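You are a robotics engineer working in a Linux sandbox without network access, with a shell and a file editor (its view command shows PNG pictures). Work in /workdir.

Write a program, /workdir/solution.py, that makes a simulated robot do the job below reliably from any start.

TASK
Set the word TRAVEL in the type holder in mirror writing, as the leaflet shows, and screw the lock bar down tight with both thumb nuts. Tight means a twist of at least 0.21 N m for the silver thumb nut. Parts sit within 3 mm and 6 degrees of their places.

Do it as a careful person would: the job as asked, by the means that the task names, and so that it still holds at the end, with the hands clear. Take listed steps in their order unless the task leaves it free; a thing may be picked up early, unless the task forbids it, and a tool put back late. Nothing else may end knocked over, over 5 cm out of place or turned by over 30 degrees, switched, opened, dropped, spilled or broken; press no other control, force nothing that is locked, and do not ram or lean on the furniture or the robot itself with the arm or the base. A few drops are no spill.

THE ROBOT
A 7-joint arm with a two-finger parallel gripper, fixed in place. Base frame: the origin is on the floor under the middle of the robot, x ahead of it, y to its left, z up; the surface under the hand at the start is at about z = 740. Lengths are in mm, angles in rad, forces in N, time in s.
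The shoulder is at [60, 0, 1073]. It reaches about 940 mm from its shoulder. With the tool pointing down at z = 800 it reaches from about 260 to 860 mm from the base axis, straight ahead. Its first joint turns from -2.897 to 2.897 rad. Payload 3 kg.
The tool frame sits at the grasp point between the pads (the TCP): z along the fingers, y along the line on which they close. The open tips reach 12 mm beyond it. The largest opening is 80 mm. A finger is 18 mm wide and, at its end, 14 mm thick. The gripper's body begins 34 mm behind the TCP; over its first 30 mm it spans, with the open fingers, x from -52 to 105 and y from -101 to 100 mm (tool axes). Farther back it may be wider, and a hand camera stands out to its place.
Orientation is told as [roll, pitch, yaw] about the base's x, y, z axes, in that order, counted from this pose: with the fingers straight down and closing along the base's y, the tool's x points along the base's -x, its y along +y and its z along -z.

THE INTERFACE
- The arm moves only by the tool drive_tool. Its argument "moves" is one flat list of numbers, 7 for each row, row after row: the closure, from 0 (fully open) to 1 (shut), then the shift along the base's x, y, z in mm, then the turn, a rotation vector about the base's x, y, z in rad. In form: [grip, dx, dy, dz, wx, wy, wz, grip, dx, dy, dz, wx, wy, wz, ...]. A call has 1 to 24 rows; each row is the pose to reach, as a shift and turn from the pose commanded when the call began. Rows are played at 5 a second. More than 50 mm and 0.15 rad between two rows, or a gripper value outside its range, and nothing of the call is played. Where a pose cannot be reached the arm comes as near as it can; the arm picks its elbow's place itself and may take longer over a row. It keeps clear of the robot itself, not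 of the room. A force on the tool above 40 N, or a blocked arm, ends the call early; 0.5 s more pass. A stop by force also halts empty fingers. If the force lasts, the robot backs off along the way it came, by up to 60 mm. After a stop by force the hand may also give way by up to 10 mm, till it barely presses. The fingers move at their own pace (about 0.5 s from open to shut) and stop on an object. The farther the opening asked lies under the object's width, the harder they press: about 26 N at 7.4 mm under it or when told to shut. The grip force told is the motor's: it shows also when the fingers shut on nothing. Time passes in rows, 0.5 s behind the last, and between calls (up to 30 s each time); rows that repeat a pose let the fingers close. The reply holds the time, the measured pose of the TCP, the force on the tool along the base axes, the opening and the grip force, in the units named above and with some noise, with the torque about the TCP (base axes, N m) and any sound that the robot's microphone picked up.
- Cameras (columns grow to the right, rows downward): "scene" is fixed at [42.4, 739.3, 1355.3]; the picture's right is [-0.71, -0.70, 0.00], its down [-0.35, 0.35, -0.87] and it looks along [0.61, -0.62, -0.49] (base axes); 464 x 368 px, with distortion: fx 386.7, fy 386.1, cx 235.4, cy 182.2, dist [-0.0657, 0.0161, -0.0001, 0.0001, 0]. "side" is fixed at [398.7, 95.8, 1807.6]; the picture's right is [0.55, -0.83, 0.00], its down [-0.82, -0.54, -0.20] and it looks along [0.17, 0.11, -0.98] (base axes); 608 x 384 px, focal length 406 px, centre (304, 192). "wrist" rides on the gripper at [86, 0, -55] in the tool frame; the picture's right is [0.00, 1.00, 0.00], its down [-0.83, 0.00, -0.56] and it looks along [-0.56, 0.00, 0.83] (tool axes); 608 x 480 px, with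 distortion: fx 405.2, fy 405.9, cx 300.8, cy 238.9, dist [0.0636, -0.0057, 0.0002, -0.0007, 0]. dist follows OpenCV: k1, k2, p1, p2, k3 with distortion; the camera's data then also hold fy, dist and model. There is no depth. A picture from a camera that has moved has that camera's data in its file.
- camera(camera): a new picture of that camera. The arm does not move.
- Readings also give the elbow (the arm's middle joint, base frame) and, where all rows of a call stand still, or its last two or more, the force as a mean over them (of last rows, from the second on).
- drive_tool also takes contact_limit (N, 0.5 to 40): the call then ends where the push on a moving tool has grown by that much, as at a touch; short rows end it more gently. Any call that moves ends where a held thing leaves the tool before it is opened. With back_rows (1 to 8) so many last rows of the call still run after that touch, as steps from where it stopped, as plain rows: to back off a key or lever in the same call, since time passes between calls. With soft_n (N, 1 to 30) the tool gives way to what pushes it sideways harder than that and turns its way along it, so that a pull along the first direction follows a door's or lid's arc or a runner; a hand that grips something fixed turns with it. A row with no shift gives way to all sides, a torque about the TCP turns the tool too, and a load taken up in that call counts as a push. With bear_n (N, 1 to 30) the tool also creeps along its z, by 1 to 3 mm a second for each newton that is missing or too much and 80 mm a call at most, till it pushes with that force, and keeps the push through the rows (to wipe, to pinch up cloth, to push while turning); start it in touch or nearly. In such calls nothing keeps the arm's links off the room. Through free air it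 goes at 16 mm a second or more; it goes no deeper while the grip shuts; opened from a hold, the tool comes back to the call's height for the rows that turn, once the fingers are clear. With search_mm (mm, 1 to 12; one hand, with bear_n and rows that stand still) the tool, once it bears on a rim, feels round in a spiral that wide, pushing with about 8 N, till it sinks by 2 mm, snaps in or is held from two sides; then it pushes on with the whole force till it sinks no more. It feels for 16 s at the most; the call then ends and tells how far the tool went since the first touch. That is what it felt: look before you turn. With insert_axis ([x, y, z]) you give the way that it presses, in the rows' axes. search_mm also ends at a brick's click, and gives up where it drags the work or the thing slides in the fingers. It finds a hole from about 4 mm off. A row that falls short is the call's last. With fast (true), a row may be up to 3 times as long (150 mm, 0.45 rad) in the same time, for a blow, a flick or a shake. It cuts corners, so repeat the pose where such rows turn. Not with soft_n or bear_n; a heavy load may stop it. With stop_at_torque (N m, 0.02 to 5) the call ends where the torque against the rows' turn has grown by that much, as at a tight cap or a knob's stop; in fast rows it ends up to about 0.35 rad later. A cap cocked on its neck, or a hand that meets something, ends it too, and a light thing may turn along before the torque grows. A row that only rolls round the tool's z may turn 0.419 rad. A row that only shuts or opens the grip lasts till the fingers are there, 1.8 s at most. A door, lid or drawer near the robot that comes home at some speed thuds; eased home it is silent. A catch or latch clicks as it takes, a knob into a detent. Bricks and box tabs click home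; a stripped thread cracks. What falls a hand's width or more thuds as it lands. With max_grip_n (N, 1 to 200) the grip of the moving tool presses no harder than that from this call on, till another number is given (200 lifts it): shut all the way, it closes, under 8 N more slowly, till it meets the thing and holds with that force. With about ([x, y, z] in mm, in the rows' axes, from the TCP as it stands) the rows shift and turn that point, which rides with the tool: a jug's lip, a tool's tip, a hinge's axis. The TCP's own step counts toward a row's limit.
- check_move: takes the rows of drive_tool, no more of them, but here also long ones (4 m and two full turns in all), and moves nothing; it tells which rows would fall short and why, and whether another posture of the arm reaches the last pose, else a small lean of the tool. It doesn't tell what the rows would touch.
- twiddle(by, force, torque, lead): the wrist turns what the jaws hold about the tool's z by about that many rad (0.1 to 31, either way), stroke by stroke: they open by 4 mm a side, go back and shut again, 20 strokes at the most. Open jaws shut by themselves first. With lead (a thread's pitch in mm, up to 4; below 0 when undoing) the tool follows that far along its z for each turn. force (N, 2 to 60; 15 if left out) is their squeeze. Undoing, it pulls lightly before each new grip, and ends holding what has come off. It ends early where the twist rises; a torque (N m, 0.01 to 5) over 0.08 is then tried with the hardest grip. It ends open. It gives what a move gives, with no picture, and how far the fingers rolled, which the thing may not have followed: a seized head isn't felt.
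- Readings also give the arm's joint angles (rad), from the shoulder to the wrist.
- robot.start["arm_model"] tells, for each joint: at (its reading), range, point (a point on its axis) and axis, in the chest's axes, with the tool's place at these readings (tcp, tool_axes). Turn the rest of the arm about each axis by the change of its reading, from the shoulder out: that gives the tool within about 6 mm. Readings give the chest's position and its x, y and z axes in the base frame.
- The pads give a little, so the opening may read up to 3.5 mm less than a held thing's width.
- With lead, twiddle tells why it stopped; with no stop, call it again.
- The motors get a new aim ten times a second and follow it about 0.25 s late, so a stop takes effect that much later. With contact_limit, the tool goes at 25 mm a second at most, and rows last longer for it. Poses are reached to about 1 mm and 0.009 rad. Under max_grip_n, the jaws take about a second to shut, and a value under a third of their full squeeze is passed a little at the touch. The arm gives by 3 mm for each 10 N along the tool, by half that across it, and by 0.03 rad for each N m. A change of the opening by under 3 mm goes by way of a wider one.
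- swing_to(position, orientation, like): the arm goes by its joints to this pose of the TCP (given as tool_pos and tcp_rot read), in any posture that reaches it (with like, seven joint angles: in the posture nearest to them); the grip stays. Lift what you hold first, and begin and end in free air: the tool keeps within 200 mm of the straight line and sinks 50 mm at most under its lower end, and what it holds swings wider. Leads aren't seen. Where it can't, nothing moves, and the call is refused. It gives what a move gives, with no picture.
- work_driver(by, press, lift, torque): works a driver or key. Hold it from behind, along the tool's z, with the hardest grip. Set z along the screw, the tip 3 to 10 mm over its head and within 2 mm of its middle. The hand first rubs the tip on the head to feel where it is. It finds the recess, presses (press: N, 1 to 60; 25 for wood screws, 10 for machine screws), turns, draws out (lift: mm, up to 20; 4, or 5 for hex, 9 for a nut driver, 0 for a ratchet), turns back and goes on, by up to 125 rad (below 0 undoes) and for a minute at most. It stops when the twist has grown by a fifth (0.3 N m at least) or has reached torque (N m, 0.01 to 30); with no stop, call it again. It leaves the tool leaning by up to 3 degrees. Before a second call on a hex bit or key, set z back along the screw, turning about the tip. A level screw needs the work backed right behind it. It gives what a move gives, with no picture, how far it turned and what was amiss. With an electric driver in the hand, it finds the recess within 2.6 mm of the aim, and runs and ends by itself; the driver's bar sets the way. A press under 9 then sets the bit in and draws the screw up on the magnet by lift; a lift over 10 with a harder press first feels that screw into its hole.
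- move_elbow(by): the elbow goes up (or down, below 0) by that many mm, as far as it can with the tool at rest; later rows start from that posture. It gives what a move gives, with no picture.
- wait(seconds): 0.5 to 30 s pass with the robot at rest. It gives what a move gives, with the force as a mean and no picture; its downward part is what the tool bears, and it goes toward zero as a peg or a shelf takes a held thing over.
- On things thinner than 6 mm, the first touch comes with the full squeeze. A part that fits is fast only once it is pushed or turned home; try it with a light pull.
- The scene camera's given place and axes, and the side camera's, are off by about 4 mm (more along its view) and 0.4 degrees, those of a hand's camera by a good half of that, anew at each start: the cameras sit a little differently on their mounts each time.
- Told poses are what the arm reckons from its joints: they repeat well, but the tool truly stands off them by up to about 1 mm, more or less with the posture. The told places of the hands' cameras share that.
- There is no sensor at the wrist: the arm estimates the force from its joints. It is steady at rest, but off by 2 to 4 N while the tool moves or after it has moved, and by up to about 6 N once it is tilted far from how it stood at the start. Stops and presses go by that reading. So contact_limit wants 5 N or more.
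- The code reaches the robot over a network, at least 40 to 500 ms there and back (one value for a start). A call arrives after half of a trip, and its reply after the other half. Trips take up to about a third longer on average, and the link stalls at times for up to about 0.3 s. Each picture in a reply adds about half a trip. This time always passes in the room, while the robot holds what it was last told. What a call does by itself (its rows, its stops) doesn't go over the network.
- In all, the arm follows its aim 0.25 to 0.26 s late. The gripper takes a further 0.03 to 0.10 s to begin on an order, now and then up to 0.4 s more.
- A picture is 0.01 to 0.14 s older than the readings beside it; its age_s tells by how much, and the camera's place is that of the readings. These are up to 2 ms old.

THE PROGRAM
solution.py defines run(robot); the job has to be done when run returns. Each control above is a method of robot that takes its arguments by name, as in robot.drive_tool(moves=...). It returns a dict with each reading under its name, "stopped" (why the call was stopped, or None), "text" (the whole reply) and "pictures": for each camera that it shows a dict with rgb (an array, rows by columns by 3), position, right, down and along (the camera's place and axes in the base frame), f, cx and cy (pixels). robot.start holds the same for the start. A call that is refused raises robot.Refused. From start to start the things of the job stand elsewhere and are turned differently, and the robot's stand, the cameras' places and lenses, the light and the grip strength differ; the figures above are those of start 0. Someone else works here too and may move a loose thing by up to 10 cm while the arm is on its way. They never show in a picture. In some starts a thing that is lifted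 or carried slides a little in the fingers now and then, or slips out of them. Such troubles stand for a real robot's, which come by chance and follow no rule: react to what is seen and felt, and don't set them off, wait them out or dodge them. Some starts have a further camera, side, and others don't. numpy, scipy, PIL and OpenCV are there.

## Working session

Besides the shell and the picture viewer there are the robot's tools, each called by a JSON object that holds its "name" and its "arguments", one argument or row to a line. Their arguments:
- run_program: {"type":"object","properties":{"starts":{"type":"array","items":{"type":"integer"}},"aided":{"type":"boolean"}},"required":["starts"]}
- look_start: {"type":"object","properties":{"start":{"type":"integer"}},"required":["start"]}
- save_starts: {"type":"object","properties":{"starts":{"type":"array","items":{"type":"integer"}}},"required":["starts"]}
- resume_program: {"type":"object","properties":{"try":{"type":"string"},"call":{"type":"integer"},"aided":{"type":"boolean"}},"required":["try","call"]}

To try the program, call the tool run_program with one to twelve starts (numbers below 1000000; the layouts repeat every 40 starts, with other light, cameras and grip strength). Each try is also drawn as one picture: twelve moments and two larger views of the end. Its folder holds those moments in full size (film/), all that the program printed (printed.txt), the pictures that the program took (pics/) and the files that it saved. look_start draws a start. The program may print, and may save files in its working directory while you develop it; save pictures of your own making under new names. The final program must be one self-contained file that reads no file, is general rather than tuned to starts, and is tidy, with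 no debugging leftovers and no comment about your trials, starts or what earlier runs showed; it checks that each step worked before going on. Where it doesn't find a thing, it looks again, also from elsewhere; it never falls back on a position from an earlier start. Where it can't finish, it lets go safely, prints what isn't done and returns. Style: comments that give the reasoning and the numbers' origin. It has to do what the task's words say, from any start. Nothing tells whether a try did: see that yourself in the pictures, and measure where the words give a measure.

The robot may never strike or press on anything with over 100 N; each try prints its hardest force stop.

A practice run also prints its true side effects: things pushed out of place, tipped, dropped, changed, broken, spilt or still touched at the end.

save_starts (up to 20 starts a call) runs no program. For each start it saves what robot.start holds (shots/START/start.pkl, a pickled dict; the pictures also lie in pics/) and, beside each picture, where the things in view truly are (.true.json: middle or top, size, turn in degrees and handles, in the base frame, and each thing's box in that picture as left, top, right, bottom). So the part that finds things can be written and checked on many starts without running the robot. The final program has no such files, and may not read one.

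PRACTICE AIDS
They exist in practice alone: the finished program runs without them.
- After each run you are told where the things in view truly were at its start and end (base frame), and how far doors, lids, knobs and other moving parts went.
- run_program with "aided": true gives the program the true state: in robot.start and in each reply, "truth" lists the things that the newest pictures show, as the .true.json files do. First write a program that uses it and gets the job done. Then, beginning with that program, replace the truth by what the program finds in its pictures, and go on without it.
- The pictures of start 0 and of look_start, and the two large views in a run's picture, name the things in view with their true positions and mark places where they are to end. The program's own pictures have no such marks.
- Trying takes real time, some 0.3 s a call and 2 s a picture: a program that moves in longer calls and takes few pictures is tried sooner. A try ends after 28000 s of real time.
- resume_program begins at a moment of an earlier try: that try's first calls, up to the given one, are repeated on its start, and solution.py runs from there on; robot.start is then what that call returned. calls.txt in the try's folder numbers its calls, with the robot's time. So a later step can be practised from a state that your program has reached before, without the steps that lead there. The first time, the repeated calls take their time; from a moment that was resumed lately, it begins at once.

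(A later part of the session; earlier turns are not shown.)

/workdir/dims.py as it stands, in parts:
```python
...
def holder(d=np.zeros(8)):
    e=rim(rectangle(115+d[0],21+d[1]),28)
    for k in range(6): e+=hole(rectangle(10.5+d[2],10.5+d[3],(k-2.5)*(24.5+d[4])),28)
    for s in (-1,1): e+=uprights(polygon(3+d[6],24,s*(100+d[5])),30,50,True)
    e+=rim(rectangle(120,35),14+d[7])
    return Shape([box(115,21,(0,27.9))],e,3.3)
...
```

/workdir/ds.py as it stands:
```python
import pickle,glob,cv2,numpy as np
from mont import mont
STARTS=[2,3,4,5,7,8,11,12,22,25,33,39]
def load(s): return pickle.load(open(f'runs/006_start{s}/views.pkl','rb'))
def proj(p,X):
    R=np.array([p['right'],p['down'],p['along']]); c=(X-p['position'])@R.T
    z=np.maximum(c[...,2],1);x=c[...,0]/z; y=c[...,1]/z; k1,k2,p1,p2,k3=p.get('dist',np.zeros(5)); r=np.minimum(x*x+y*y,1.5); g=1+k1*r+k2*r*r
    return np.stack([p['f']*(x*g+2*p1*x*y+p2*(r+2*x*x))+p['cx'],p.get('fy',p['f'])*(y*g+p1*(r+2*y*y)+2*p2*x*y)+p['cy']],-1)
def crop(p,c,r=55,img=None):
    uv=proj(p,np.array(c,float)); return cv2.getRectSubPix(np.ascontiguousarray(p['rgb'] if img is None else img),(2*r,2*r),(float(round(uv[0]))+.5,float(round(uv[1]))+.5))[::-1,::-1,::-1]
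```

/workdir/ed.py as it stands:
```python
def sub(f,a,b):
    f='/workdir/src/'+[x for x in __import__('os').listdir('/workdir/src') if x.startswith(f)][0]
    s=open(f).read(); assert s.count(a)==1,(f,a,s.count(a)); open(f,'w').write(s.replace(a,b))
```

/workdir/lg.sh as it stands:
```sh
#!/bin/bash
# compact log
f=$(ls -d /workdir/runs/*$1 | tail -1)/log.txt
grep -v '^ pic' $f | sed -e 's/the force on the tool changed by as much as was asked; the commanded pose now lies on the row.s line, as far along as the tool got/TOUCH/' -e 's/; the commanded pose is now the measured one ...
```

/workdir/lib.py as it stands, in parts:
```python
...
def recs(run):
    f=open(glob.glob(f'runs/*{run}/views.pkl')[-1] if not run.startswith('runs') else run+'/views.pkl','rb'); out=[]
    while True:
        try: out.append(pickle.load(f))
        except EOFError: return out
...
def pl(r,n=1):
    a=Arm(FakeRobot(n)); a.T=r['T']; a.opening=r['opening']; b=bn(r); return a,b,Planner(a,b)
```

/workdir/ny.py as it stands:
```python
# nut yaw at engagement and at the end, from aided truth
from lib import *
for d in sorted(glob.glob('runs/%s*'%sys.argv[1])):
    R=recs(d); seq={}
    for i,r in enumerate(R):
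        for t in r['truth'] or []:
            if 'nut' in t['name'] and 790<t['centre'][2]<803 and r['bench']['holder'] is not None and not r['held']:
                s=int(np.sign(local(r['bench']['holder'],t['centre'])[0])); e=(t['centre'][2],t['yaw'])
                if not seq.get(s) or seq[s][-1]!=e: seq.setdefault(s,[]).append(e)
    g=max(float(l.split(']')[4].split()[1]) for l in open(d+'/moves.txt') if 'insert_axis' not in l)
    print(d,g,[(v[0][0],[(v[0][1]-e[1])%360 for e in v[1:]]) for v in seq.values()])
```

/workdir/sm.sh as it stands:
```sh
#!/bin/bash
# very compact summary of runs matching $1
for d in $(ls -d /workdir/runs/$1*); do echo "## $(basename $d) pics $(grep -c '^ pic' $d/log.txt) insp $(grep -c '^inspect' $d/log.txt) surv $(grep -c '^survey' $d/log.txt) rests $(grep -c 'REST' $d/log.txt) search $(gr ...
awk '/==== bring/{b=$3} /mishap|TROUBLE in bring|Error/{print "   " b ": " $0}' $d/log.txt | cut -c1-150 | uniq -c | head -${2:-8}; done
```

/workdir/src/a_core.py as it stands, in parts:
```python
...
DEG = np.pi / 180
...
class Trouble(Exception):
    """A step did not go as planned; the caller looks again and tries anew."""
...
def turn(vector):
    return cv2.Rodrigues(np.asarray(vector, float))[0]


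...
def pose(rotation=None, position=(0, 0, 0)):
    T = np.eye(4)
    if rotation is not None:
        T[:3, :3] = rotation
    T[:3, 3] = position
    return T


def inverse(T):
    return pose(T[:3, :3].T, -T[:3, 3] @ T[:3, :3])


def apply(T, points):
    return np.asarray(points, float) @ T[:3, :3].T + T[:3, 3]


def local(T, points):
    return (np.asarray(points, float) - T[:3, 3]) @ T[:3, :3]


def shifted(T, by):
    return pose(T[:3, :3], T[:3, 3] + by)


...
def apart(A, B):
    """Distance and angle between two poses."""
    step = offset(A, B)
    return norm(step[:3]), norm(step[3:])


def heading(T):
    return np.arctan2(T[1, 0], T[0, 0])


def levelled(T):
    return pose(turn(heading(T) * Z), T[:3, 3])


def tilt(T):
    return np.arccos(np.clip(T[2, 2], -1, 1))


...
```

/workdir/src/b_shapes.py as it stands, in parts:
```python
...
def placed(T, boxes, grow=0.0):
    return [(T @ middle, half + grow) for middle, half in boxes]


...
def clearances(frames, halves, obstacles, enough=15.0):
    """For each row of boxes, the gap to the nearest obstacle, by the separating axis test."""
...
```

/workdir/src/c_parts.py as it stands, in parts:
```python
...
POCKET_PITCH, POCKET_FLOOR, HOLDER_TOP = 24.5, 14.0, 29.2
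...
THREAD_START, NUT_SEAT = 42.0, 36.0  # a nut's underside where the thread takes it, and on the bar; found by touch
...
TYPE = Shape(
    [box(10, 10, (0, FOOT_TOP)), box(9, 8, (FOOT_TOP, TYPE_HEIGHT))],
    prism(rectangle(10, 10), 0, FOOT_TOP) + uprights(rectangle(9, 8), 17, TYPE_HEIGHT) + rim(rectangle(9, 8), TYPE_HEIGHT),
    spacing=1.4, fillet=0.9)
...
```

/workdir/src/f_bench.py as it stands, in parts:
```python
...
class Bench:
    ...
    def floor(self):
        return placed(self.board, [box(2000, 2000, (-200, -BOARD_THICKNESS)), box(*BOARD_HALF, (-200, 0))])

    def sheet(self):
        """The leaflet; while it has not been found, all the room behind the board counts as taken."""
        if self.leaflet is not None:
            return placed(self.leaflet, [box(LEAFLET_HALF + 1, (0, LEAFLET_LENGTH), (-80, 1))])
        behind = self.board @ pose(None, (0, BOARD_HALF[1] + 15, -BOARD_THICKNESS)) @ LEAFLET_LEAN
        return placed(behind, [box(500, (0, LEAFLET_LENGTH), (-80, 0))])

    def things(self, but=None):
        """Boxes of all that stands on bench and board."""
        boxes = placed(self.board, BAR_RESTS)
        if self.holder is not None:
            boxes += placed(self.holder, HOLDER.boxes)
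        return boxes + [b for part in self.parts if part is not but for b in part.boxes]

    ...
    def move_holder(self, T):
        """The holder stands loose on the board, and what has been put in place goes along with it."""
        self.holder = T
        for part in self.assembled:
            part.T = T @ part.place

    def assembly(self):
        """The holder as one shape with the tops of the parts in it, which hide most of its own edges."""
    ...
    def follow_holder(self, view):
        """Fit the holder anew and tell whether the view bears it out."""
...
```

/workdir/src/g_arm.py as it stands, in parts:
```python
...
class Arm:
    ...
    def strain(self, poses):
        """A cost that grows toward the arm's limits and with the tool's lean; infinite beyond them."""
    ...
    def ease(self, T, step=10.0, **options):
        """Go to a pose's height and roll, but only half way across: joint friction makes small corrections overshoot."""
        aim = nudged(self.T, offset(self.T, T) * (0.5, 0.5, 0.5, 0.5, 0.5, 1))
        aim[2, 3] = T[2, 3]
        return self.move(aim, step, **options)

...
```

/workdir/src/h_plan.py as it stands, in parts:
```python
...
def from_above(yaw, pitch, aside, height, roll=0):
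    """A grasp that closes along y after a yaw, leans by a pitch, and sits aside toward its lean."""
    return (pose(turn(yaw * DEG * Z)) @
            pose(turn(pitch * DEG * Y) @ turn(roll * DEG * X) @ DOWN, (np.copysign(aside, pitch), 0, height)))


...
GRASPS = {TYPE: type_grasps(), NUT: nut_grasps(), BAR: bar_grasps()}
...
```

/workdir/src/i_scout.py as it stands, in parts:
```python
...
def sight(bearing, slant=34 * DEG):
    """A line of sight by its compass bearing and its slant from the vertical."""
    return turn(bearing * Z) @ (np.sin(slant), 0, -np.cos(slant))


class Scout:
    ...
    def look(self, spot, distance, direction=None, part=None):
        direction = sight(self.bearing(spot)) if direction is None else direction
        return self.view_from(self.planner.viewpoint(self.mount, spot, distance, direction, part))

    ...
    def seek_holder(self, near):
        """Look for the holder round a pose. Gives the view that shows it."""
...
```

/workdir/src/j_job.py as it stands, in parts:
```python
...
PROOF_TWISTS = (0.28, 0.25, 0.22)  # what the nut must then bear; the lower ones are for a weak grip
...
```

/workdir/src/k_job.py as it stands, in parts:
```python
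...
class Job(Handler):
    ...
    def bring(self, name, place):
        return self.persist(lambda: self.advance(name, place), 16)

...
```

```bash
cd /workdir && cat > q2.py <<'EOF'
from lib import *
for r in recs('010_start6')[:3]+recs('009_start6')[-6:]:
    print([(t['centre'],t['yaw']) for t in r['truth'] or [] if 'nut' in t['name'] and t['centre'][2]>780])
R=recs('028_start11')
a,b,P=pl(R[21],11)
p=[p for p in b.parts if p.name is None][0]
print(local(b.board,p.middle),local(b.board,b.leaflet[:3,3]),b.board[:3,3],heading(b.board)/DEG)
G=GRASPS[TYPE]; tools=p.T@G.poses; st=a.strain(tools); able=np.isfinite(st)
def gap(obs): return clearances(G.frames[able],G.halves[able],placed(inverse(p.T),obs),8.)
gf,gs,gt=gap(b.floor()),gap(b.sheet()),gap(b.things(p))
m=np.minimum(np.minimum(gf,gs),gt)
for i in np.argsort(-m)[:10]:
    k=np.flatnonzero(able)[i]; print(k,G.poses[k][:3,3],G.widths[k],'lean %.0f'%(180-tilt(tools[k])/DEG),st[k].round(1),gf[i].round(1),gs[i].round(1),gt[i].round(1))
EOF
python3 q2.py
```

```text
[([586.0, -81.0, 799.0], -16.0)]
[([586.0, -81.0, 799.0], -16.0)]
[([586.0, -81.0, 799.0], -16.0)]
[([586.0, -81.0, 799.0], -16.0)]
[([586.0, -81.0, 799.0], -16.0)]
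[([586.0, -81.0, 799.0], -16.0)]
[-63.49 159.54   7.19] [ -4.  172.5 -10. ] [654.    70.   750.51] -90.00000000000001
808 [ 0. 10. 33.] 18.0 lean 19 0.2 8.0 -0.5 8.0
799 [ 0. 10. 33.] 18.0 lean 26 1.7 8.0 -0.6 1.1
821 [0. 0. 9.] 20.0 lean 11 0.1 -1.3 3.8 8.0
807 [ 0.   7.5 32. ] 18.0 lean 19 0.2 8.0 -1.9 8.0
798 [ 0.   7.5 32. ] 18.0 lean 26 1.7 8.0 -2.0 -1.6
812 [0. 0. 9.] 20.0 lean 19 0.4 -2.1 5.4 2.0
817 [ 0. 10. 33.] 18.0 lean 11 0.1 8.0 -2.2 8.0
811 [ 0. 10. 36.] 18.0 lean 19 0.2 8.0 -2.2 8.0
802 [ 0. 10. 36.] 18.0 lean 26 1.6 8.0 -2.3 2.4
479 [0. 0. 9.] 20.0 lean 26 2.2 -2.6 -0.2 -1.2
```

```bash
cd /workdir && cat >> q2.py <<'EOF'
for k in (821,822,813):
    i=list(np.flatnonzero(able)).index(k) if able[k] else None
    print(k,G.poses[k][:3,3],local(b.board,tools[k][:3,3]),st[k],i is not None and (gf[i],gs[i],gt[i]))
print(p.T)
for r in recs('011_start6')[:4]:
    print([(t['centre'],t['yaw']) for t in r['truth'] or [] if 'nut' in t['name'] and t['centre'][2]>780])
EOF
python3 q2.py | tail -12
```

```text
812 [0. 0. 9.] 20.0 lean 19 0.4 -2.1 5.4 2.0
817 [ 0. 10. 33.] 18.0 lean 11 0.1 8.0 -2.2 8.0
811 [ 0. 10. 36.] 18.0 lean 19 0.2 8.0 -2.2 8.0
802 [ 0. 10. 36.] 18.0 lean 26 1.6 8.0 -2.3 2.4
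479 [0. 0. 9.] 20.0 lean 26 2.2 -2.6 -0.2 -1.2
821 [0. 0. 9.] [-61.71 150.75   2.77] 0.06314765258425062 (np.float64(-1.3389287843430964), np.float64(3.8242582492140116), np.float64(8.0))
822 [0. 7. 9.] [-61.26 147.69   9.05] 0.06314765258425062 (np.float64(-4.432857496781253), np.float64(8.0), np.float64(8.0))
813 [0. 7. 9.] [-61.26 147.69   9.05] 0.4297273149914486 (np.float64(-3.4813709433794315), np.float64(8.0), np.float64(8.0))
[[ -0.19  -0.44   0.88 796.84]
 [  0.98  -0.06   0.18 130.1 ]
 [ -0.02   0.9    0.44 749.3 ]
 [  0.     0.     0.     1.  ]]
```

```bash
cd /workdir && cat > q.py <<'EOF'
from ed import sub
sub('h_','''            rows += [(from_above(yaw, pitch, aside, 9), 20.0, 1 + aside / 7, False) for aside in (0, 7)]
''','''            rows += [(from_above(yaw, pitch, aside, height), 20.0, cost, False)
                     for aside, height, cost in ((0, 9, 1), (7, 9, 2), (4, 13, 3), (8, 13, 4), (12, 9, 5))]
        if 55 < abs(pitch) < 125:
            rows += [(from_above(yaw, pitch, aside, 27), 18.0 if yaw % 180 else 16.0, 3, False) for aside in (4, 9)]
''')
sub('f_','''            if letter != part.name or apart(upright, part.T)[1] > 6 * DEG:
                return False
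        return agreement > 0.55 and off < 2.2
''','''            # The letter is the better witness: the dark face's edges hardly show against the holder.
            return letter == part.name and apart(upright, part.T)[1] < 6 * DEG and agreement > 0.3 and off < 2.2
        return agreement > 0.55 and off < 2.2
''')
sub('i_','''                self.bench.move_holder(holder)
                return view
''','''                self.bench.move_holder(holder)
                return view
''')
sub('k_','''        if started:
            self.seek_holder(self.bench.holder)
        nut = started[0] if started else self.bring("nut", pose(None, (x, 0, THREAD_START)))
''','''        if started:
            self.measure_holder()
        nut = started[0] if started else self.bring("nut", pose(None, (x, 0, THREAD_START)))
''')
sub('i_','''    def survey(self''','''    def measure_holder(self):
        """Measure the holder anew from near by; it is sought from farther off if it has been moved."""
        bench = self.bench
        for side in (0, -50, 50):
            direction = sight(heading(bench.holder) + (90 + side) * DEG)
            if bench.follow_holder(self.look(apply(bench.holder, HOLDER_TOP * Z), 190, direction)):
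                return
            self.seek_holder(bench.holder)
        raise Trouble("the type holder could not be measured")

    def survey(self''')
sub('j_','''PROOF_TWISTS = (0.28, 0.25, 0.22)  #''','''PROOF_TWISTS = (0.28, 0.25, 0.25, 0.22, 0.22, 0.22)  #''')
sub('j_','''        for twist in PROOF_TWISTS:
''','''        for k, twist in enumerate(PROOF_TWISTS, 1):
''')
sub('j_','''                return twist
            arm.ease(start)
''','''                return twist
            # How much the pads carry depends on where they meet the flats, so each try starts elsewhere.
            arm.ease(start @ pose(turn(11 * k % 30 * DEG * Z)))
''')
EOF
python3 q.py; python3 q2.py | sed -n 7,14p
```

```text
[-63.49 159.54   7.19] [ -4.  172.5 -10. ] [654.    70.   750.51] -90.00000000000001
1272 [ 0.  9. 27.] 18.0 lean 19 0.2 8.0 2.2 8.0
706 [ 0.  8. 13.] 20.0 lean 26 2.2 1.3 3.9 7.7
1268 [ 0.  4. 13.] 20.0 lean 19 0.3 0.8 6.2 3.8
705 [ 0.  4. 13.] 20.0 lean 26 2.2 1.3 0.7 3.9
1255 [ 0.  8. 13.] 20.0 lean 26 2.2 1.3 8.0 0.6
1286 [ 0.  9. 27.] 18.0 lean 11 0.1 8.0 0.5 8.0
1298 [ 0. 12.  9.] 20.0 lean 4 0.0 0.4 4.5 8.0
```

```bash
cd /workdir && cat > q.py <<'EOF'
from ed import sub
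sub('i_','''            views = [self.seek_holder(board @ pose(None, (0, -30, 0)))]
            holders = [self.bench.holder]
''','''            view, seen = self.seek_holder(board @ pose(None, (0, -30, 0)))
            views, holders = [view], [seen]
''')
sub('i_','''Gives the view that shows it."""''','''Gives the view that shows it, and its pose as seen in that."""''')
sub('i_','''                self.bench.move_holder(holder)
                return view
''','''                self.bench.move_holder(self.bench.on_board(holder))
                return view, holder
''')
sub('f_','''    def move_holder(self, T):''','''    def on_board(self, T):
        return shifted(levelled(T), (self.board[2, 3] - T[2, 3]) * Z)

    def move_holder(self, T):''')
sub('f_','self.assembly(), levelled(self.holder), [view]','self.assembly(), self.on_board(self.holder), [view]')
sub('j_','''                self.seek_holder(bench.holder)
                continue''','''                self.measure_holder()
                continue''')
EOF
python3 q.py; ./build.sh dev
```

```text
2096 solution.py
```

{"name": "run_program", "arguments": {
  "starts": [11,4,8,15,19,22,24,26,27,28],
  "aided": true
}}

```text
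start 11: the program ran to its end; ended at 1450 s after 874 calls; force stops 0; side effects: none; picture: runs/029_start11/film.png
truly, at the start (base frame, mm): brass letter v type middle [519.0, 287.0, 769.0], turned -29.0 degrees; brass letter e type middle [670.0, 378.0, 769.0], turned 22.0 degrees; brass letter t type middle [814.0, 134.0, 758.0], turned -78.0 degrees; brass letter a type middle [698.0, -182.0, 769.0], turned -130.0 degrees; brass letter l type middle [759.0, -150.0, 769.0], turned -160.0 degrees; brass letter r type middle [504.0, -213.0, 759.0], turned -7.0 degrees; lock bar middle [725.0, 70.0, 765.0], turned -90.0 degrees; silver thumb nut middle [641.0, 233.0, 757.0], turned -79.0 degrees; silver thumb nut middle [496.0, -135.0, 747.0], turned -162.0 degrees; brass letter f type middle [655.0, -120.0, 769.0], turned -90.0 degrees
truly, at the end (base frame, mm): brass letter v type middle [616.0, 82.0, 783.0], turned -90.0 degrees; brass letter e type middle [616.0, 106.0, 783.0], turned -90.0 degrees; brass letter t type middle [616.0, 8.0, 783.0], turned -90.0 degrees; brass letter a type middle [616.0, 58.0, 783.0], turned -90.0 degrees; brass letter l type middle [616.0, 131.0, 783.0], turned -90.0 degrees; brass letter r type middle [616.0, 33.0, 783.0], turned -90.0 degrees; lock bar middle [616.0, 69.0, 783.0], turned -90.0 degrees; silver thumb nut middle [616.0, -30.0, 793.0], turned -120.0 degrees; silver thumb nut middle [616.0, 170.0, 793.0], turned 75.0 degrees; type holder middle [616.0, 70.0, 776.0], turned -90.0 degrees; green project board middle [657.0, 71.0, 751.0], turned -90.0 degrees; brass letter f type middle [657.0, -119.0, 769.0], turned -90.0 degrees; brass letter k type middle [587.0, 321.0, 769.0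], turned -90.0 degrees; journal title leaflet middle [924.0, 75.0, 873.0], turned -90.0 degrees
A thumb nut is down on the bar and bears a twist of 0.25 N m.
A thumb nut is down on the bar and bears a twist of 0.28 N m.
TRAVEL is set, and both thumb nuts hold the lock bar down tight.

start 4: the program ran to its end; ended at 857 s after 461 calls; force stops 0; side effects: none; picture: runs/029_start4/film.png
truly, at the start (base frame, mm): brass letter v type middle [531.0, 205.0, 750.0], turned -20.0 degrees; brass letter e type middle [812.0, 288.0, 769.0], turned 138.0 degrees; brass letter t type middle [733.0, 105.0, 769.0], turned -177.0 degrees; brass letter a type middle [576.0, 99.0, 769.0], turned 112.0 degrees; brass letter l type middle [652.0, -361.0, 750.0], turned 89.0 degrees; brass letter r type middle [605.0, -309.0, 769.0], turned 61.0 degrees; lock bar middle [775.0, 20.0, 765.0], turned -90.0 degrees; silver thumb nut middle [558.0, 11.0, 752.0], turned 144.0 degrees; silver thumb nut middle [652.0, -283.0, 757.0], turned 9.0 degrees; type holder middle [665.0, 20.0, 776.0], turned -90.0 degrees; green project board middle [705.0, 20.0, 751.0], turned -90.0 degrees; brass letter f type middle [705.0, -170.0, 769.0], turned -90.0 degrees; brass letter k type middle [635.0, 270.0, 769.0], turned -90.0 degrees
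truly, at the end (base frame, mm): brass letter v type middle [665.0, 33.0, 783.0], turned -90.0 degrees; brass letter e type middle [665.0, 57.0, 783.0], turned -90.0 degrees; brass letter t type middle [665.0, -41.0, 783.0], turned -91.0 degrees; brass letter a type middle [665.0, 8.0, 783.0], turned -90.0 degrees; brass letter l type middle [585.0, -267.0, 760.0], turned -79.0 degrees; brass letter r type middle [665.0, -17.0, 783.0], turned -89.0 degrees; lock bar middle [775.0, 20.0, 765.0], turned -90.0 degrees; silver thumb nut middle [558.0, 11.0, 752.0], turned 145.0 degrees; silver thumb nut middle [652.0, -283.0, 757.0], turned 9.0 degrees; brass letter k type middle [635.0, 270.0, 769.0], turned -90.0 degrees; type holder middle [665.0, 20.0, 776.0], turned -90.0 degrees; green project board middle [705.0, 20.0, 751.0], turned -90.0 degrees; journal title leaflet middle [975.0, 43.0, 873.0], turned -88.0 degrees
Stopped, since L was not found. Not done: type L, the lock bar, 2 of the thumb nuts.

start 8: the program ran to its end; ended at 1382 s after 851 calls; force stops 0; side effects: none; picture: runs/029_start8/film.png
truly, at the start (base frame, mm): brass letter v type middle [569.0, 204.0, 769.0], turned -71.0 degrees; brass letter e type middle [729.0, 125.0, 769.0], turned -135.0 degrees; brass letter t type middle [782.0, 278.0, 769.0], turned 71.0 degrees; brass letter a type middle [656.0, -278.0, 769.0], turned -11.0 degrees; brass letter l type middle [599.0, -238.0, 769.0], turned 142.0 degrees; brass letter r type middle [612.0, -188.0, 769.0], turned -74.0 degrees; lock bar middle [775.0, 20.0, 765.0], turned -90.0 degrees; silver thumb nut middle [721.0, 298.0, 757.0], turned 18.0 degrees; silver thumb nut middle [657.0, -328.0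, 751.0], turned -59.0 degrees; type holder middle [665.0, 20.0, 776.0], turned -90.0 degrees
truly, at the end (base frame, mm): brass letter v type middle [666.0, 32.0, 783.0], turned -91.0 degrees; brass letter e type middle [667.0, 57.0, 783.0], turned -91.0 degrees; brass letter t type middle [666.0, -41.0, 783.0], turned -91.0 degrees; brass letter a type middle [666.0, 8.0, 783.0], turned -91.0 degrees; brass letter l type middle [667.0, 81.0, 783.0], turned -90.0 degrees; brass letter r type middle [666.0, -17.0, 783.0], turned -91.0 degrees; lock bar middle [667.0, 21.0, 783.0], turned -90.0 degrees; silver thumb nut middle [665.0, -80.0, 793.0], turned 146.0 degrees; silver thumb nut middle [667.0, 120.0, 793.0], turned -57.0 degrees; type holder middle [666.0, 20.0, 776.0], turned -90.0 degrees; green project board middle [705.0, 20.0, 751.0], turned -90.0 degrees; brass letter f type middle [705.0, -170.0, 769.0], turned -90.0 degrees; brass letter k type middle [635.0, 270.0, 769.0], turned -90.0 degrees; journal title leaflet middle [971.0, 15.0, 873.0], turned -87.0 degrees
A thumb nut is down on the bar and bears a twist of 0.25 N m.
A thumb nut is down on the bar and bears a twist of 0.28 N m.
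TRAVEL is set, and both thumb nuts hold the lock bar down tight.

start 15: the program ran to its end; ended at 1490 s after 828 calls; force stops 0; side effects: none; picture: runs/029_start15/film.png
truly, at the start (base frame, mm): brass letter v type middle [594.0, 70.0, 769.0], turned 123.0 degrees; brass letter e type middle [724.0, 69.0, 769.0], turned -178.0 degrees; brass letter t type middle [549.0, 277.0, 759.0], turned 24.0 degrees; brass letter a type middle [522.0, 120.0, 750.0], turned 77.0 degrees; brass letter l type middle [836.0, 20.0, 769.0], turned 152.0 degrees; brass letter r type middle [608.0, -223.0, 769.0], turned -34.0 degrees; lock bar middle [775.0, 70.0, 765.0], turned -90.0 degrees; silver thumb nut middle [787.0, 236.0, 757.0], turned -134.0 degrees; silver thumb nut middle [577.0, -32.0, 757.0], turned -129.0 degrees
truly, at the end (base frame, mm): brass letter v type middle [664.0, 81.0, 783.0], turned -90.0 degrees; brass letter e type middle [664.0, 107.0, 783.0], turned -90.0 degrees; brass letter t type middle [664.0, 8.0, 783.0], turned -90.0 degrees; brass letter a type middle [664.0, 57.0, 783.0], turned -90.0 degrees; brass letter l type middle [664.0, 131.0, 783.0], turned -90.0 degrees; brass letter r type middle [664.0, 33.0, 783.0], turned -90.0 degrees; lock bar middle [664.0, 69.0, 783.0], turned -90.0 degrees; silver thumb nut middle [664.0, -30.0, 793.0], turned -143.0 degrees; silver thumb nut middle [664.0, 170.0, 793.0], turned 52.0 degrees; type holder middle [664.0, 70.0, 776.0], turned -90.0 degrees; green project board middle [705.0, 70.0, 751.0], turned -90.0 degrees; brass letter f type middle [705.0, -120.0, 769.0], turned -90.0 degrees; brass letter k type middle [635.0, 320.0, 769.0], turned -90.0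 degrees; journal title leaflet middle [978.0, 49.0, 873.0], turned -89.0 degrees
A thumb nut is down on the bar and bears a twist of 0.28 N m.
A thumb nut is down on the bar and bears a twist of 0.28 N m.
TRAVEL is set, and both thumb nuts hold the lock bar down tight.

start 19: the program ran to its end; ended at 1696 s after 947 calls; force stops 0; side effects: none; picture: runs/029_start19/film.png
truly, at the start (base frame, mm): brass letter v type middle [786.0, 225.0, 769.0], turned 125.0 degrees; brass letter e type middle [597.0, 46.0, 769.0], turned 58.0 degrees; brass letter t type middle [613.0, 373.0, 769.0], turned -3.0 degrees; brass letter a type middle [838.0, 20.0, 769.0], turned 121.0 degrees; brass letter l type middle [840.0, -131.0, 769.0], turned 60.0 degrees; brass letter r type middle [760.0, -238.0, 769.0], turned -71.0 degrees; lock bar middle [775.0, 70.0, 765.0], turned -90.0 degrees; silver thumb nut middle [555.0, 198.0, 751.0], turned 92.0 degrees; silver thumb nut middle [833.0, 154.0, 757.0], turned -175.0 degrees; brass letter k type middle [635.0, 320.0, 769.0], turned -90.0 degrees
truly, at the end (base frame, mm): brass letter v type middle [664.0, 83.0, 783.0], turned -90.0 degrees; brass letter e type middle [664.0, 107.0, 783.0], turned -90.0 degrees; brass letter t type middle [664.0, 9.0, 783.0], turned -90.0 degrees; brass letter a type middle [664.0, 58.0, 783.0], turned -90.0 degrees; brass letter l type middle [664.0, 131.0, 783.0], turned -90.0 degrees; brass letter r type middle [664.0, 33.0, 783.0], turned -90.0 degrees; lock bar middle [664.0, 69.0, 783.0], turned -90.0 degrees; silver thumb nut middle [664.0, 170.0, 793.0], turned -137.0 degrees; silver thumb nut middle [665.0, -30.0, 793.0], turned -2.0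 degrees; type holder middle [664.0, 70.0, 776.0], turned -90.0 degrees; green project board middle [706.0, 70.0, 751.0], turned -90.0 degrees; brass letter f type middle [705.0, -120.0, 769.0], turned -90.0 degrees; brass letter k type middle [636.0, 320.0, 769.0], turned -90.0 degrees; journal title leaflet middle [976.0, 49.0, 873.0], turned -88.0 degrees
A thumb nut is down on the bar and bears a twist of 0.28 N m.
A thumb nut is down on the bar and bears a twist of 0.28 N m.
TRAVEL is set, and both thumb nuts hold the lock bar down tight.

start 22: the program ran to its end; ended at 1641 s after 830 calls; force stops 0; side effects: none; picture: runs/029_start22/film.png
truly, at the start (base frame, mm): brass letter v type middle [875.0, 294.0, 769.0], turned 119.0 degrees; brass letter e type middle [693.0, 399.0, 769.0], turned -175.0 degrees; brass letter t type middle [621.0, 230.0, 769.0], turned 119.0 degrees; brass letter a type middle [725.0, -90.0, 769.0], turned 92.0 degrees; brass letter l type middle [781.0, 127.0, 769.0], turned 176.0 degrees; brass letter r type middle [621.0, 5.0, 769.0], turned 56.0 degrees; lock bar middle [825.0, 220.0, 765.0], turned -90.0 degrees; silver thumb nut middle [884.0, 174.0, 757.0], turned -142.0 degrees; silver thumb nut middle [666.0, -107.0, 757.0], turned -127.0 degrees; brass letter f type middle [755.0, 30.0, 769.0], turned -90.0 degrees; type holder middle [715.0, 220.0, 776.0], turned -90.0 degrees; green project board middle [755.0, 220.0, 751.0], turned -90.0 degrees
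truly, at the end (base frame, mm): brass letter v type middle [714.0, 232.0, 783.0], turned -90.0 degrees; brass letter e type middle [714.0, 256.0, 783.0], turned -90.0 degrees; brass letter t type middle [714.0, 159.0, 783.0], turned -90.0 degrees; brass letter a type middle [713.0, 207.0, 783.0], turned -90.0 degrees; brass letter l type middle [714.0, 281.0, 783.0], turned -90.0 degrees; brass letter r type middle [714.0, 183.0, 783.0], turned -90.0 degrees; lock bar middle [714.0, 219.0, 783.0], turned -90.0 degrees; silver thumb nut middle [714.0, 320.0, 793.0], turned -7.0 degrees; silver thumb nut middle [714.0, 120.0, 793.0], turned 19.0 degrees; type holder middle [714.0, 220.0, 776.0], turned -90.0 degrees; green project board middle [754.0, 220.0, 751.0], turned -90.0 degrees; brass letter f type middle [754.0, 30.0, 769.0], turned -90.0 degrees; brass letter k type middle [684.0, 470.0, 769.0], turned -90.0 degrees; journal title leaflet middle [1020.0, 296.0, 873.0], turned -91.0 degrees
A thumb nut is down on the bar and bears a twist of 0.25 N m.
A thumb nut is down on the bar and bears a twist of 0.28 N m.
TRAVEL is set, and both thumb nuts hold the lock bar down tight.

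start 24: the program ran to its end; ended at 1377 s after 819 calls; force stops 0; side effects: none; picture: runs/029_start24/film.png
truly, at the start (base frame, mm): brass letter v type middle [665.0, 390.0, 769.0], turned 28.0 degrees; brass letter e type middle [718.0, 217.0, 769.0], turned 32.0 degrees; brass letter t type middle [594.0, 350.0, 769.0], turned -32.0 degrees; brass letter a type middle [529.0, -74.0, 750.0], turned -155.0 degrees; brass letter l type middle [581.0, -166.0, 769.0], turned -122.0 degrees; brass letter r type middle [784.0, -72.0, 769.0], turned -178.0 degrees; lock bar middle [775.0, 70.0, 765.0], turned -90.0 degrees; silver thumb nut middle [589.0, 28.0, 757.0], turned 128.0 degrees; silver thumb nut middle [825.0, 58.0, 757.0], turned 79.0 degrees; brass letter k type middle [635.0, 320.0, 769.0], turned -90.0 degrees; type holder middle [665.0, 70.0, 776.0], turned -90.0 degrees
truly, at the end (base frame, mm): brass letter v type middle [665.0, 82.0, 783.0], turned -90.0 degrees; brass letter e type middle [664.0, 107.0, 783.0], turned -90.0 degrees; brass letter t type middle [665.0, 8.0, 783.0], turned -90.0 degrees; brass letter a type middle [665.0, 58.0, 783.0], turned -90.0 degrees; brass letter l type middle [664.0, 131.0, 783.0], turned -90.0 degrees; brass letter r type middle [664.0, 33.0, 783.0], turned -90.0 degrees; lock bar middle [664.0, 70.0, 783.0], turned -90.0 degrees; silver thumb nut middle [664.0, -30.0, 793.0], turned 129.0 degrees; silver thumb nut middle [664.0, 170.0, 793.0], turned -25.0 degrees; type holder middle [664.0, 70.0, 776.0], turned -90.0 degrees; green project board middle [706.0, 70.0, 751.0], turned -90.0 degrees; brass letter f type middle [706.0, -120.0, 769.0], turned -90.0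 degrees; brass letter k type middle [636.0, 320.0, 769.0], turned -90.0 degrees; journal title leaflet middle [974.0, 136.0, 873.0], turned -91.0 degrees
A thumb nut is down on the bar and bears a twist of 0.28 N m.
A thumb nut is down on the bar and bears a twist of 0.25 N m.
TRAVEL is set, and both thumb nuts hold the lock bar down tight.

start 26: the program ran to its end; ended at 1210 s after 796 calls; force stops 1, the hardest at 40 N; side effects: none; picture: runs/029_start26/film.png
truly, at the start (base frame, mm): brass letter v type middle [734.0, 228.0, 769.0], turned -142.0 degrees; brass letter e type middle [773.0, -186.0, 769.0], turned 49.0 degrees; brass letter t type middle [541.0, -72.0, 769.0], turned -180.0 degrees; brass letter a type middle [692.0, -400.0, 769.0], turned -169.0 degrees; brass letter l type middle [677.0, -6.0, 769.0], turned -112.0 degrees; brass letter r type middle [650.0, -402.0, 769.0], turned 98.0 degrees; lock bar middle [725.0, -80.0, 765.0], turned -90.0 degrees; silver thumb nut middle [547.0, -123.0, 757.0], turned -68.0 degrees; silver thumb nut middle [505.0, -329.0, 749.0], turned -69.0 degrees; brass letter k type middle [585.0, 170.0, 769.0], turned -90.0 degrees; type holder middle [615.0, -80.0, 776.0], turned -90.0 degrees
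truly, at the end (base frame, mm): brass letter v type middle [616.0, -68.0, 783.0], turned -90.0 degrees; brass letter e type middle [617.0, -42.0, 783.0], turned -90.0 degrees; brass letter t type middle [616.0, -141.0, 783.0], turned -90.0 degrees; brass letter a type middle [616.0, -92.0, 783.0], turned -90.0 degrees; brass letter l type middle [616.0, -18.0, 783.0], turned -90.0 degrees; brass letter r type middle [616.0, -116.0, 783.0], turned -90.0 degrees; lock bar middle [616.0, -79.0, 783.0], turned 90.0 degrees; silver thumb nut middle [616.0, -179.0, 793.0], turned 119.0 degrees; silver thumb nut middle [616.0, 21.0, 793.0], turned 28.0 degrees; type holder middle [616.0, -79.0, 776.0], turned -90.0 degrees; green project board middle [656.0, -80.0, 751.0], turned -90.0 degrees; brass letter f type middle [656.0, -270.0, 769.0], turned -90.0 degrees; brass letter k type middle [586.0, 170.0, 769.0], turned -90.0 degrees; journal title leaflet middle [920.0, -62.0, 873.0], turned -88.0 degrees
A thumb nut is down on the bar and bears a twist of 0.28 N m.
A thumb nut is down on the bar and bears a twist of 0.28 N m.
TRAVEL is set, and both thumb nuts hold the lock bar down tight.

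start 27: the program ran to its end; ended at 1896 s after 1118 calls; force stops 1, the hardest at 40 N; side effects: none; picture: runs/029_start27/film.png
truly, at the start (base frame, mm): brass letter v type middle [536.0, 226.0, 769.0], turned -177.0 degrees; brass letter e type middle [769.0, 314.0, 769.0], turned -101.0 degrees; brass letter t type middle [629.0, 497.0, 750.0], turned -8.0 degrees; brass letter a type middle [521.0, 21.0, 769.0], turned 130.0 degrees; brass letter l type middle [537.0, -182.0, 769.0], turned -118.0 degrees; brass letter r type middle [529.0, 125.0, 769.0], turned 179.0 degrees; lock bar middle [725.0, 120.0, 765.0], turned -90.0 degrees; silver thumb nut middle [680.0, 370.0, 757.0], turned -24.0 degrees; silver thumb nut middle [727.0, -201.0, 757.0], turned 108.0 degrees; brass letter k type middle [585.0, 370.0, 769.0], turned -90.0 degrees; type holder middle [615.0, 120.0, 776.0], turned -90.0 degrees; green project board middle [655.0, 120.0, 751.0], turned -90.0 degrees
truly, at the end (base frame, mm): brass letter v type middle [615.0, 132.0, 783.0], turned -90.0 degrees; brass letter e type middle [615.0, 156.0, 783.0], turned -90.0 degrees; brass letter t type middle [615.0, 58.0, 783.0], turned -90.0 degrees; brass letter a type middle [615.0, 107.0, 783.0], turned -90.0 degrees; brass letter l type middle [614.0, 181.0, 783.0], turned -90.0 degrees; brass letter r type middle [615.0, 83.0, 783.0], turned -90.0 degrees; lock bar middle [614.0, 120.0, 783.0], turned -90.0 degrees; silver thumb nut middle [615.0, 220.0, 793.0], turned -1.0 degrees; silver thumb nut middle [615.0, 20.0, 793.0], turned 126.0 degrees; type holder middle [615.0, 120.0, 776.0], turned -90.0 degrees; green project board middle [656.0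, 120.0, 751.0], turned -90.0 degrees; brass letter f type middle [656.0, -70.0, 769.0], turned -90.0 degrees; brass letter k type middle [586.0, 370.0, 769.0], turned -90.0 degrees; journal title leaflet middle [919.0, 121.0, 873.0], turned -92.0 degrees
A thumb nut is down on the bar and bears a twist of 0.28 N m.
A thumb nut is down on the bar and bears a twist of 0.28 N m.
TRAVEL is set, and both thumb nuts hold the lock bar down tight.

start 28: the program ran to its end; ended at 1578 s after 826 calls; force stops 0; side effects: none; picture: runs/029_start28/film.png
truly, at the start (base frame, mm): brass letter v type middle [468.0, 233.0, 750.0], turned -5.0 degrees; brass letter e type middle [786.0, 153.0, 769.0], turned -3.0 degrees; brass letter t type middle [571.0, 224.0, 769.0], turned 58.0 degrees; brass letter a type middle [677.0, -264.0, 769.0], turned -59.0 degrees; brass letter l type middle [538.0, 93.0, 769.0], turned 51.0 degrees; brass letter r type middle [525.0, 9.0, 769.0], turned -130.0 degrees; lock bar middle [725.0, 70.0, 765.0], turned -90.0 degrees; silver thumb nut middle [579.0, 378.0, 757.0], turned -46.0 degrees; silver thumb nut middle [520.0, -59.0, 757.0], turned 36.0 degrees; brass letter k type middle [585.0, 320.0, 769.0], turned -90.0 degrees; type holder middle [615.0, 70.0, 776.0], turned -90.0 degrees; green project board middle [655.0, 70.0, 751.0], turned -90.0 degrees
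truly, at the end (base frame, mm): brass letter v type middle [615.0, 82.0, 783.0], turned -90.0 degrees; brass letter e type middle [615.0, 107.0, 783.0], turned -90.0 degrees; brass letter t type middle [615.0, 10.0, 783.0], turned -90.0 degrees; brass letter a type middle [615.0, 59.0, 783.0], turned -90.0 degrees; brass letter l type middle [615.0, 132.0, 783.0], turned -90.0 degrees; brass letter r type middle [615.0, 34.0, 783.0], turned -90.0 degrees; lock bar middle [615.0, 70.0, 783.0], turned -90.0 degrees; silver thumb nut middle [616.0, -29.0, 793.0], turned -124.0 degrees; silver thumb nut middle [615.0, 171.0, 793.0], turned -8.0 degrees; type holder middle [615.0, 71.0, 776.0], turned -90.0 degrees; green project board middle [655.0, 70.0, 751.0], turned -90.0 degrees; brass letter f type middle [655.0, -120.0, 769.0], turned -90.0 degrees; brass letter k type middle [585.0, 320.0, 769.0], turned -90.0 degrees; journal title leaflet middle [925.0, 48.0, 873.0], turned -92.0 degrees
A thumb nut is down on the bar and bears a twist of 0.28 N m.
A thumb nut is down on the bar and bears a twist of 0.28 N m.
TRAVEL is set, and both thumb nuts hold the lock bar down tight.
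```

```bash
cd /workdir && ./sm.sh 029 && python3 ny.py 029
```

```text
## 029_start11 pics 75 insp 11 surv 1 rests 5 search 2 strokes 85 cpu 121.7
## 029_start15 pics 64 insp 7 surv 1 rests 2 search 2 strokes 82 cpu 77.97
## 029_start19 pics 92 insp 12 surv 2 rests 4 search 2 strokes 81 cpu 124.2
      1    A: mishap: the hand did not get there (stopped in row 13: the held thing left the tool; the commanded pose is now the measured one)
      1    bar: mishap: the hand did not get there (stopped in row 7: the held thing left the tool; the commanded pose is now the measured one)
## 029_start22 pics 61 insp 4 surv 1 rests 2 search 4 strokes 83 cpu 77.59
      1    R: mishap: the grip on type R failed
## 029_start24 pics 63 insp 6 surv 1 rests 2 search 2 strokes 82 cpu 82.07
## 029_start26 pics 58 insp 5 surv 1 rests 1 search 2 strokes 82 cpu 65.94
## 029_start27 pics 115 insp 18 surv 1 rests 5 search 4 strokes 82 cpu 175.8
      1    E: mishap: the hand did not get there (stopped in row 2: the held thing left the tool; the commanded pose is now the measured one)
      2    bar: mishap: the hand did not get there (stopped in row 7: the held thing left the tool; the commanded pose is now the measured one)
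      1    bar: mishap: the grip on the bar failed
      1    bar: mishap: the hand did not get there (stopped in row 2: the held thing left the tool; the commanded pose is now the measured one)
      1    bar: mishap: the hand did not get there (stopped in row 8: the held thing left the tool; the commanded pose is now the measured one)
      1    bar: mishap: the hand did not get there (stopped in row 16: the held thing left the tool; the commanded pose is now the measured one)
      1    nut: mishap: the hand did not get there (stopped in row 5: the held thing left the tool; the commanded pose is now the measured one)
## 029_start28 pics 62 insp 6 surv 1 rests 2 search 3 strokes 83 cpu 75.88
## 029_start4 pics 105 insp 14 surv 4 rests 5 search 1 strokes 0 cpu 117.7
      1    V: mishap: the hand did not get there (stopped in row 18: the held thing left the tool; the commanded pose is now the measured one)
      1    V: mishap: type V slipped out of the fingers
      1    V: mishap: the hand did not get there (stopped in row 23: the held thing left the tool; the commanded pose is now the measured one)
      1    L: mishap: the hand did not get there (stopped in row 24: the held thing left the tool; the commanded pose is now the measured one)
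## 029_start8 pics 70 insp 6 surv 1 rests 1 search 4 strokes 84 cpu 92.33
      1    nut: mishap: the nut does not go in
runs/029_start11 22.9 [(799.0, [67.0]), (799.0, [67.0])]
runs/029_start15 43.6 [(799.0, [68.0]), (799.0, [75.0])]
runs/029_start19 22.8 [(799.0, [70.0, 69.0]), (799.0, [73.0])]
runs/029_start22 31.8 [(799.0, [81.0, 80.0]), (799.0, [82.0])]
runs/029_start24 29.8 [(799.0, [74.0]), (799.0, [77.0])]
runs/029_start26 25.8 [(799.0, [79.0, 78.0]), (799.0, [82.0])]
runs/029_start27 45.5 [(799.0, [69.0]), (799.0, [76.0])]
runs/029_start28 32.9 [(799.0, [79.0]), (799.0, [83.0])]
runs/029_start4 43.6 []
runs/029_start8 27.2 [(799.0, [73.0]), (799.0, [75.0])]
```

```bash
cd /workdir; ./lg.sh 029_start4 230 | sed -n '/bring L/,$p' | grep -v '^ update \[[0-9]*, [0-9]*, ' | head -24; echo; for s in 26 27; do ./lg.sh 029_start$s 280 | grep -B4 -A2 'passed its limit'; echo; done
```

```text
==== bring L
inspect
 update [63, 64] 0.8s ['nut@[ 651.4 -283.8 757. ] t0 y-36 s0.0', '+None@[ 651. -361.5 748.7] t97 y80 s0.0'] [] doubts []
inspect
 update [65, 66] 0.2s ['K@[635. 269.3 768.9] t0 y-90 s2.1'] [] doubts []
inspect
 update [67, 68] 0.3s ['nut@[ 651.2 -284.1 757.4] t0 y-35 s0.0', 'L@[ 650.9 -361.5 749.2] t99 y89 s1.7'] [] doubts []
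plan 7.8s L@[ 650.9 -361.5 749.2] t99 y89 s1.7 k 1047 REST [ 522. -285. 742.] t11 at [-10. 0. 33.] lean 31->56 cost 3.3 [689.029 1.284 -2.25 ]
 update [69] 0.5s ['L@[ 651.1 -360.9 749. ] t99 y89 s1.7'] [] doubts [('N', 582, -114, 764)]
 #349 drive_tool {} | stopped in row 24: the held thing left the tool | time: 700.8 ; tool_pos: [575.7, -325.8, 844.8] ; ft_force: [-1.2, -0.6, -0.8] ; torque: [0.05, -0.11, 0.21] ; gripper_width: 0.0 ; grasp_force: 30.1
TROUBLE in travel the hand did not get there (stopped in row 24: the held thing left the tool)
mishap: the hand did not get there (stopped in row 24: the held thing left the tool)
 update [70, 71] 0.9s ['+L@[ 584.3 -268.2 759.6] t95 y-76 s0.8'] [] doubts [('N', 582, -114, 764)]
inspect
 update [72, 73] 0.3s ['nut@[ 651.5 -283.8 757. ] t0 y-36 s0.0', 'T@[ 584.9 -268.2 759.3] t96 y104 s1.7'] [] doubts []
survey
survey
survey
TROUBLE in locate L was not found
END cpu 117.75757678

 stroke [26.9, 26.9, 26.9, 26.9] 24.8 [616.7 19.7 801.1]
 stroke [25.5, 25.5, 25.5, 25.5] 25.4 [616.7 19.3 800.8]
 stroke [27.1, 27.1, 27.1, 26.9] 25.3 [617. 20.1 800.4]
 stroke [27.1, 27.1, 27.1, 27.1] 24.5 [616.9 19.9 800.7]
 #768 drive_tool {'max_grip_n': 31} | stopped in row 1: the force on the tool passed its limit at 40 N (the readings are from after the stop) | time: 1161.9 ; tool_pos: [616.6, 20.1, 801.1] ; ft_force: [-3.5, -0.3, 2.4] ; mean force: [-1.1, -0.97, 1.48] ; torque: [-0.04, 0.02, -0
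 stroke [25.5, 25.5, 27.1, 26.5] 25.1 [616.9 20.1 800.7]
 stroke [27.4, 25.8, 27.1, 26.5] 24.7 [616.9 20. 800.8]

inspect
 update [81, 82] 1.4s ['bar@[663.7 243.7 759.4] t26 y-82 s0.0'] [] doubts []
plan 3.8s bar@[663.7 243.7 759.4] t26 y-82 s0.0 k 1031 REST [724. 120. 762.] t0 at [-15. 0. 13.5] lean 10->16 cost 4.4 [614.205 0.901 -1.326]
 update [83] 0.8s ['bar@[663.5 243.9 759.3] t26 y-82 s0.0'] [] doubts []
 #437 drive_tool {} | stopped in row 1: the force on the tool passed its limit at 40 N (the readings are from after the stop) | time: 821.0 ; tool_pos: [666.1, 259.7, 770.3] ; ft_force: [0.4, -0.5, -0.4] ; mean force: [0.02, -1.34, 5.06] ; torque: [0.02, 0.09, 0.09] ; gripper_wid
mishap: the grip on the bar failed
 update [84, 85] 6.1s ['K@[584.7 369. 768.5] t0 y-90 s2.4', '+bar@[682. 246.3 752.3] t0 y-83 s0.0'] ['-bar@[663.5 243.9 759.3] t26 y-82 s0.0'] doubts []
```

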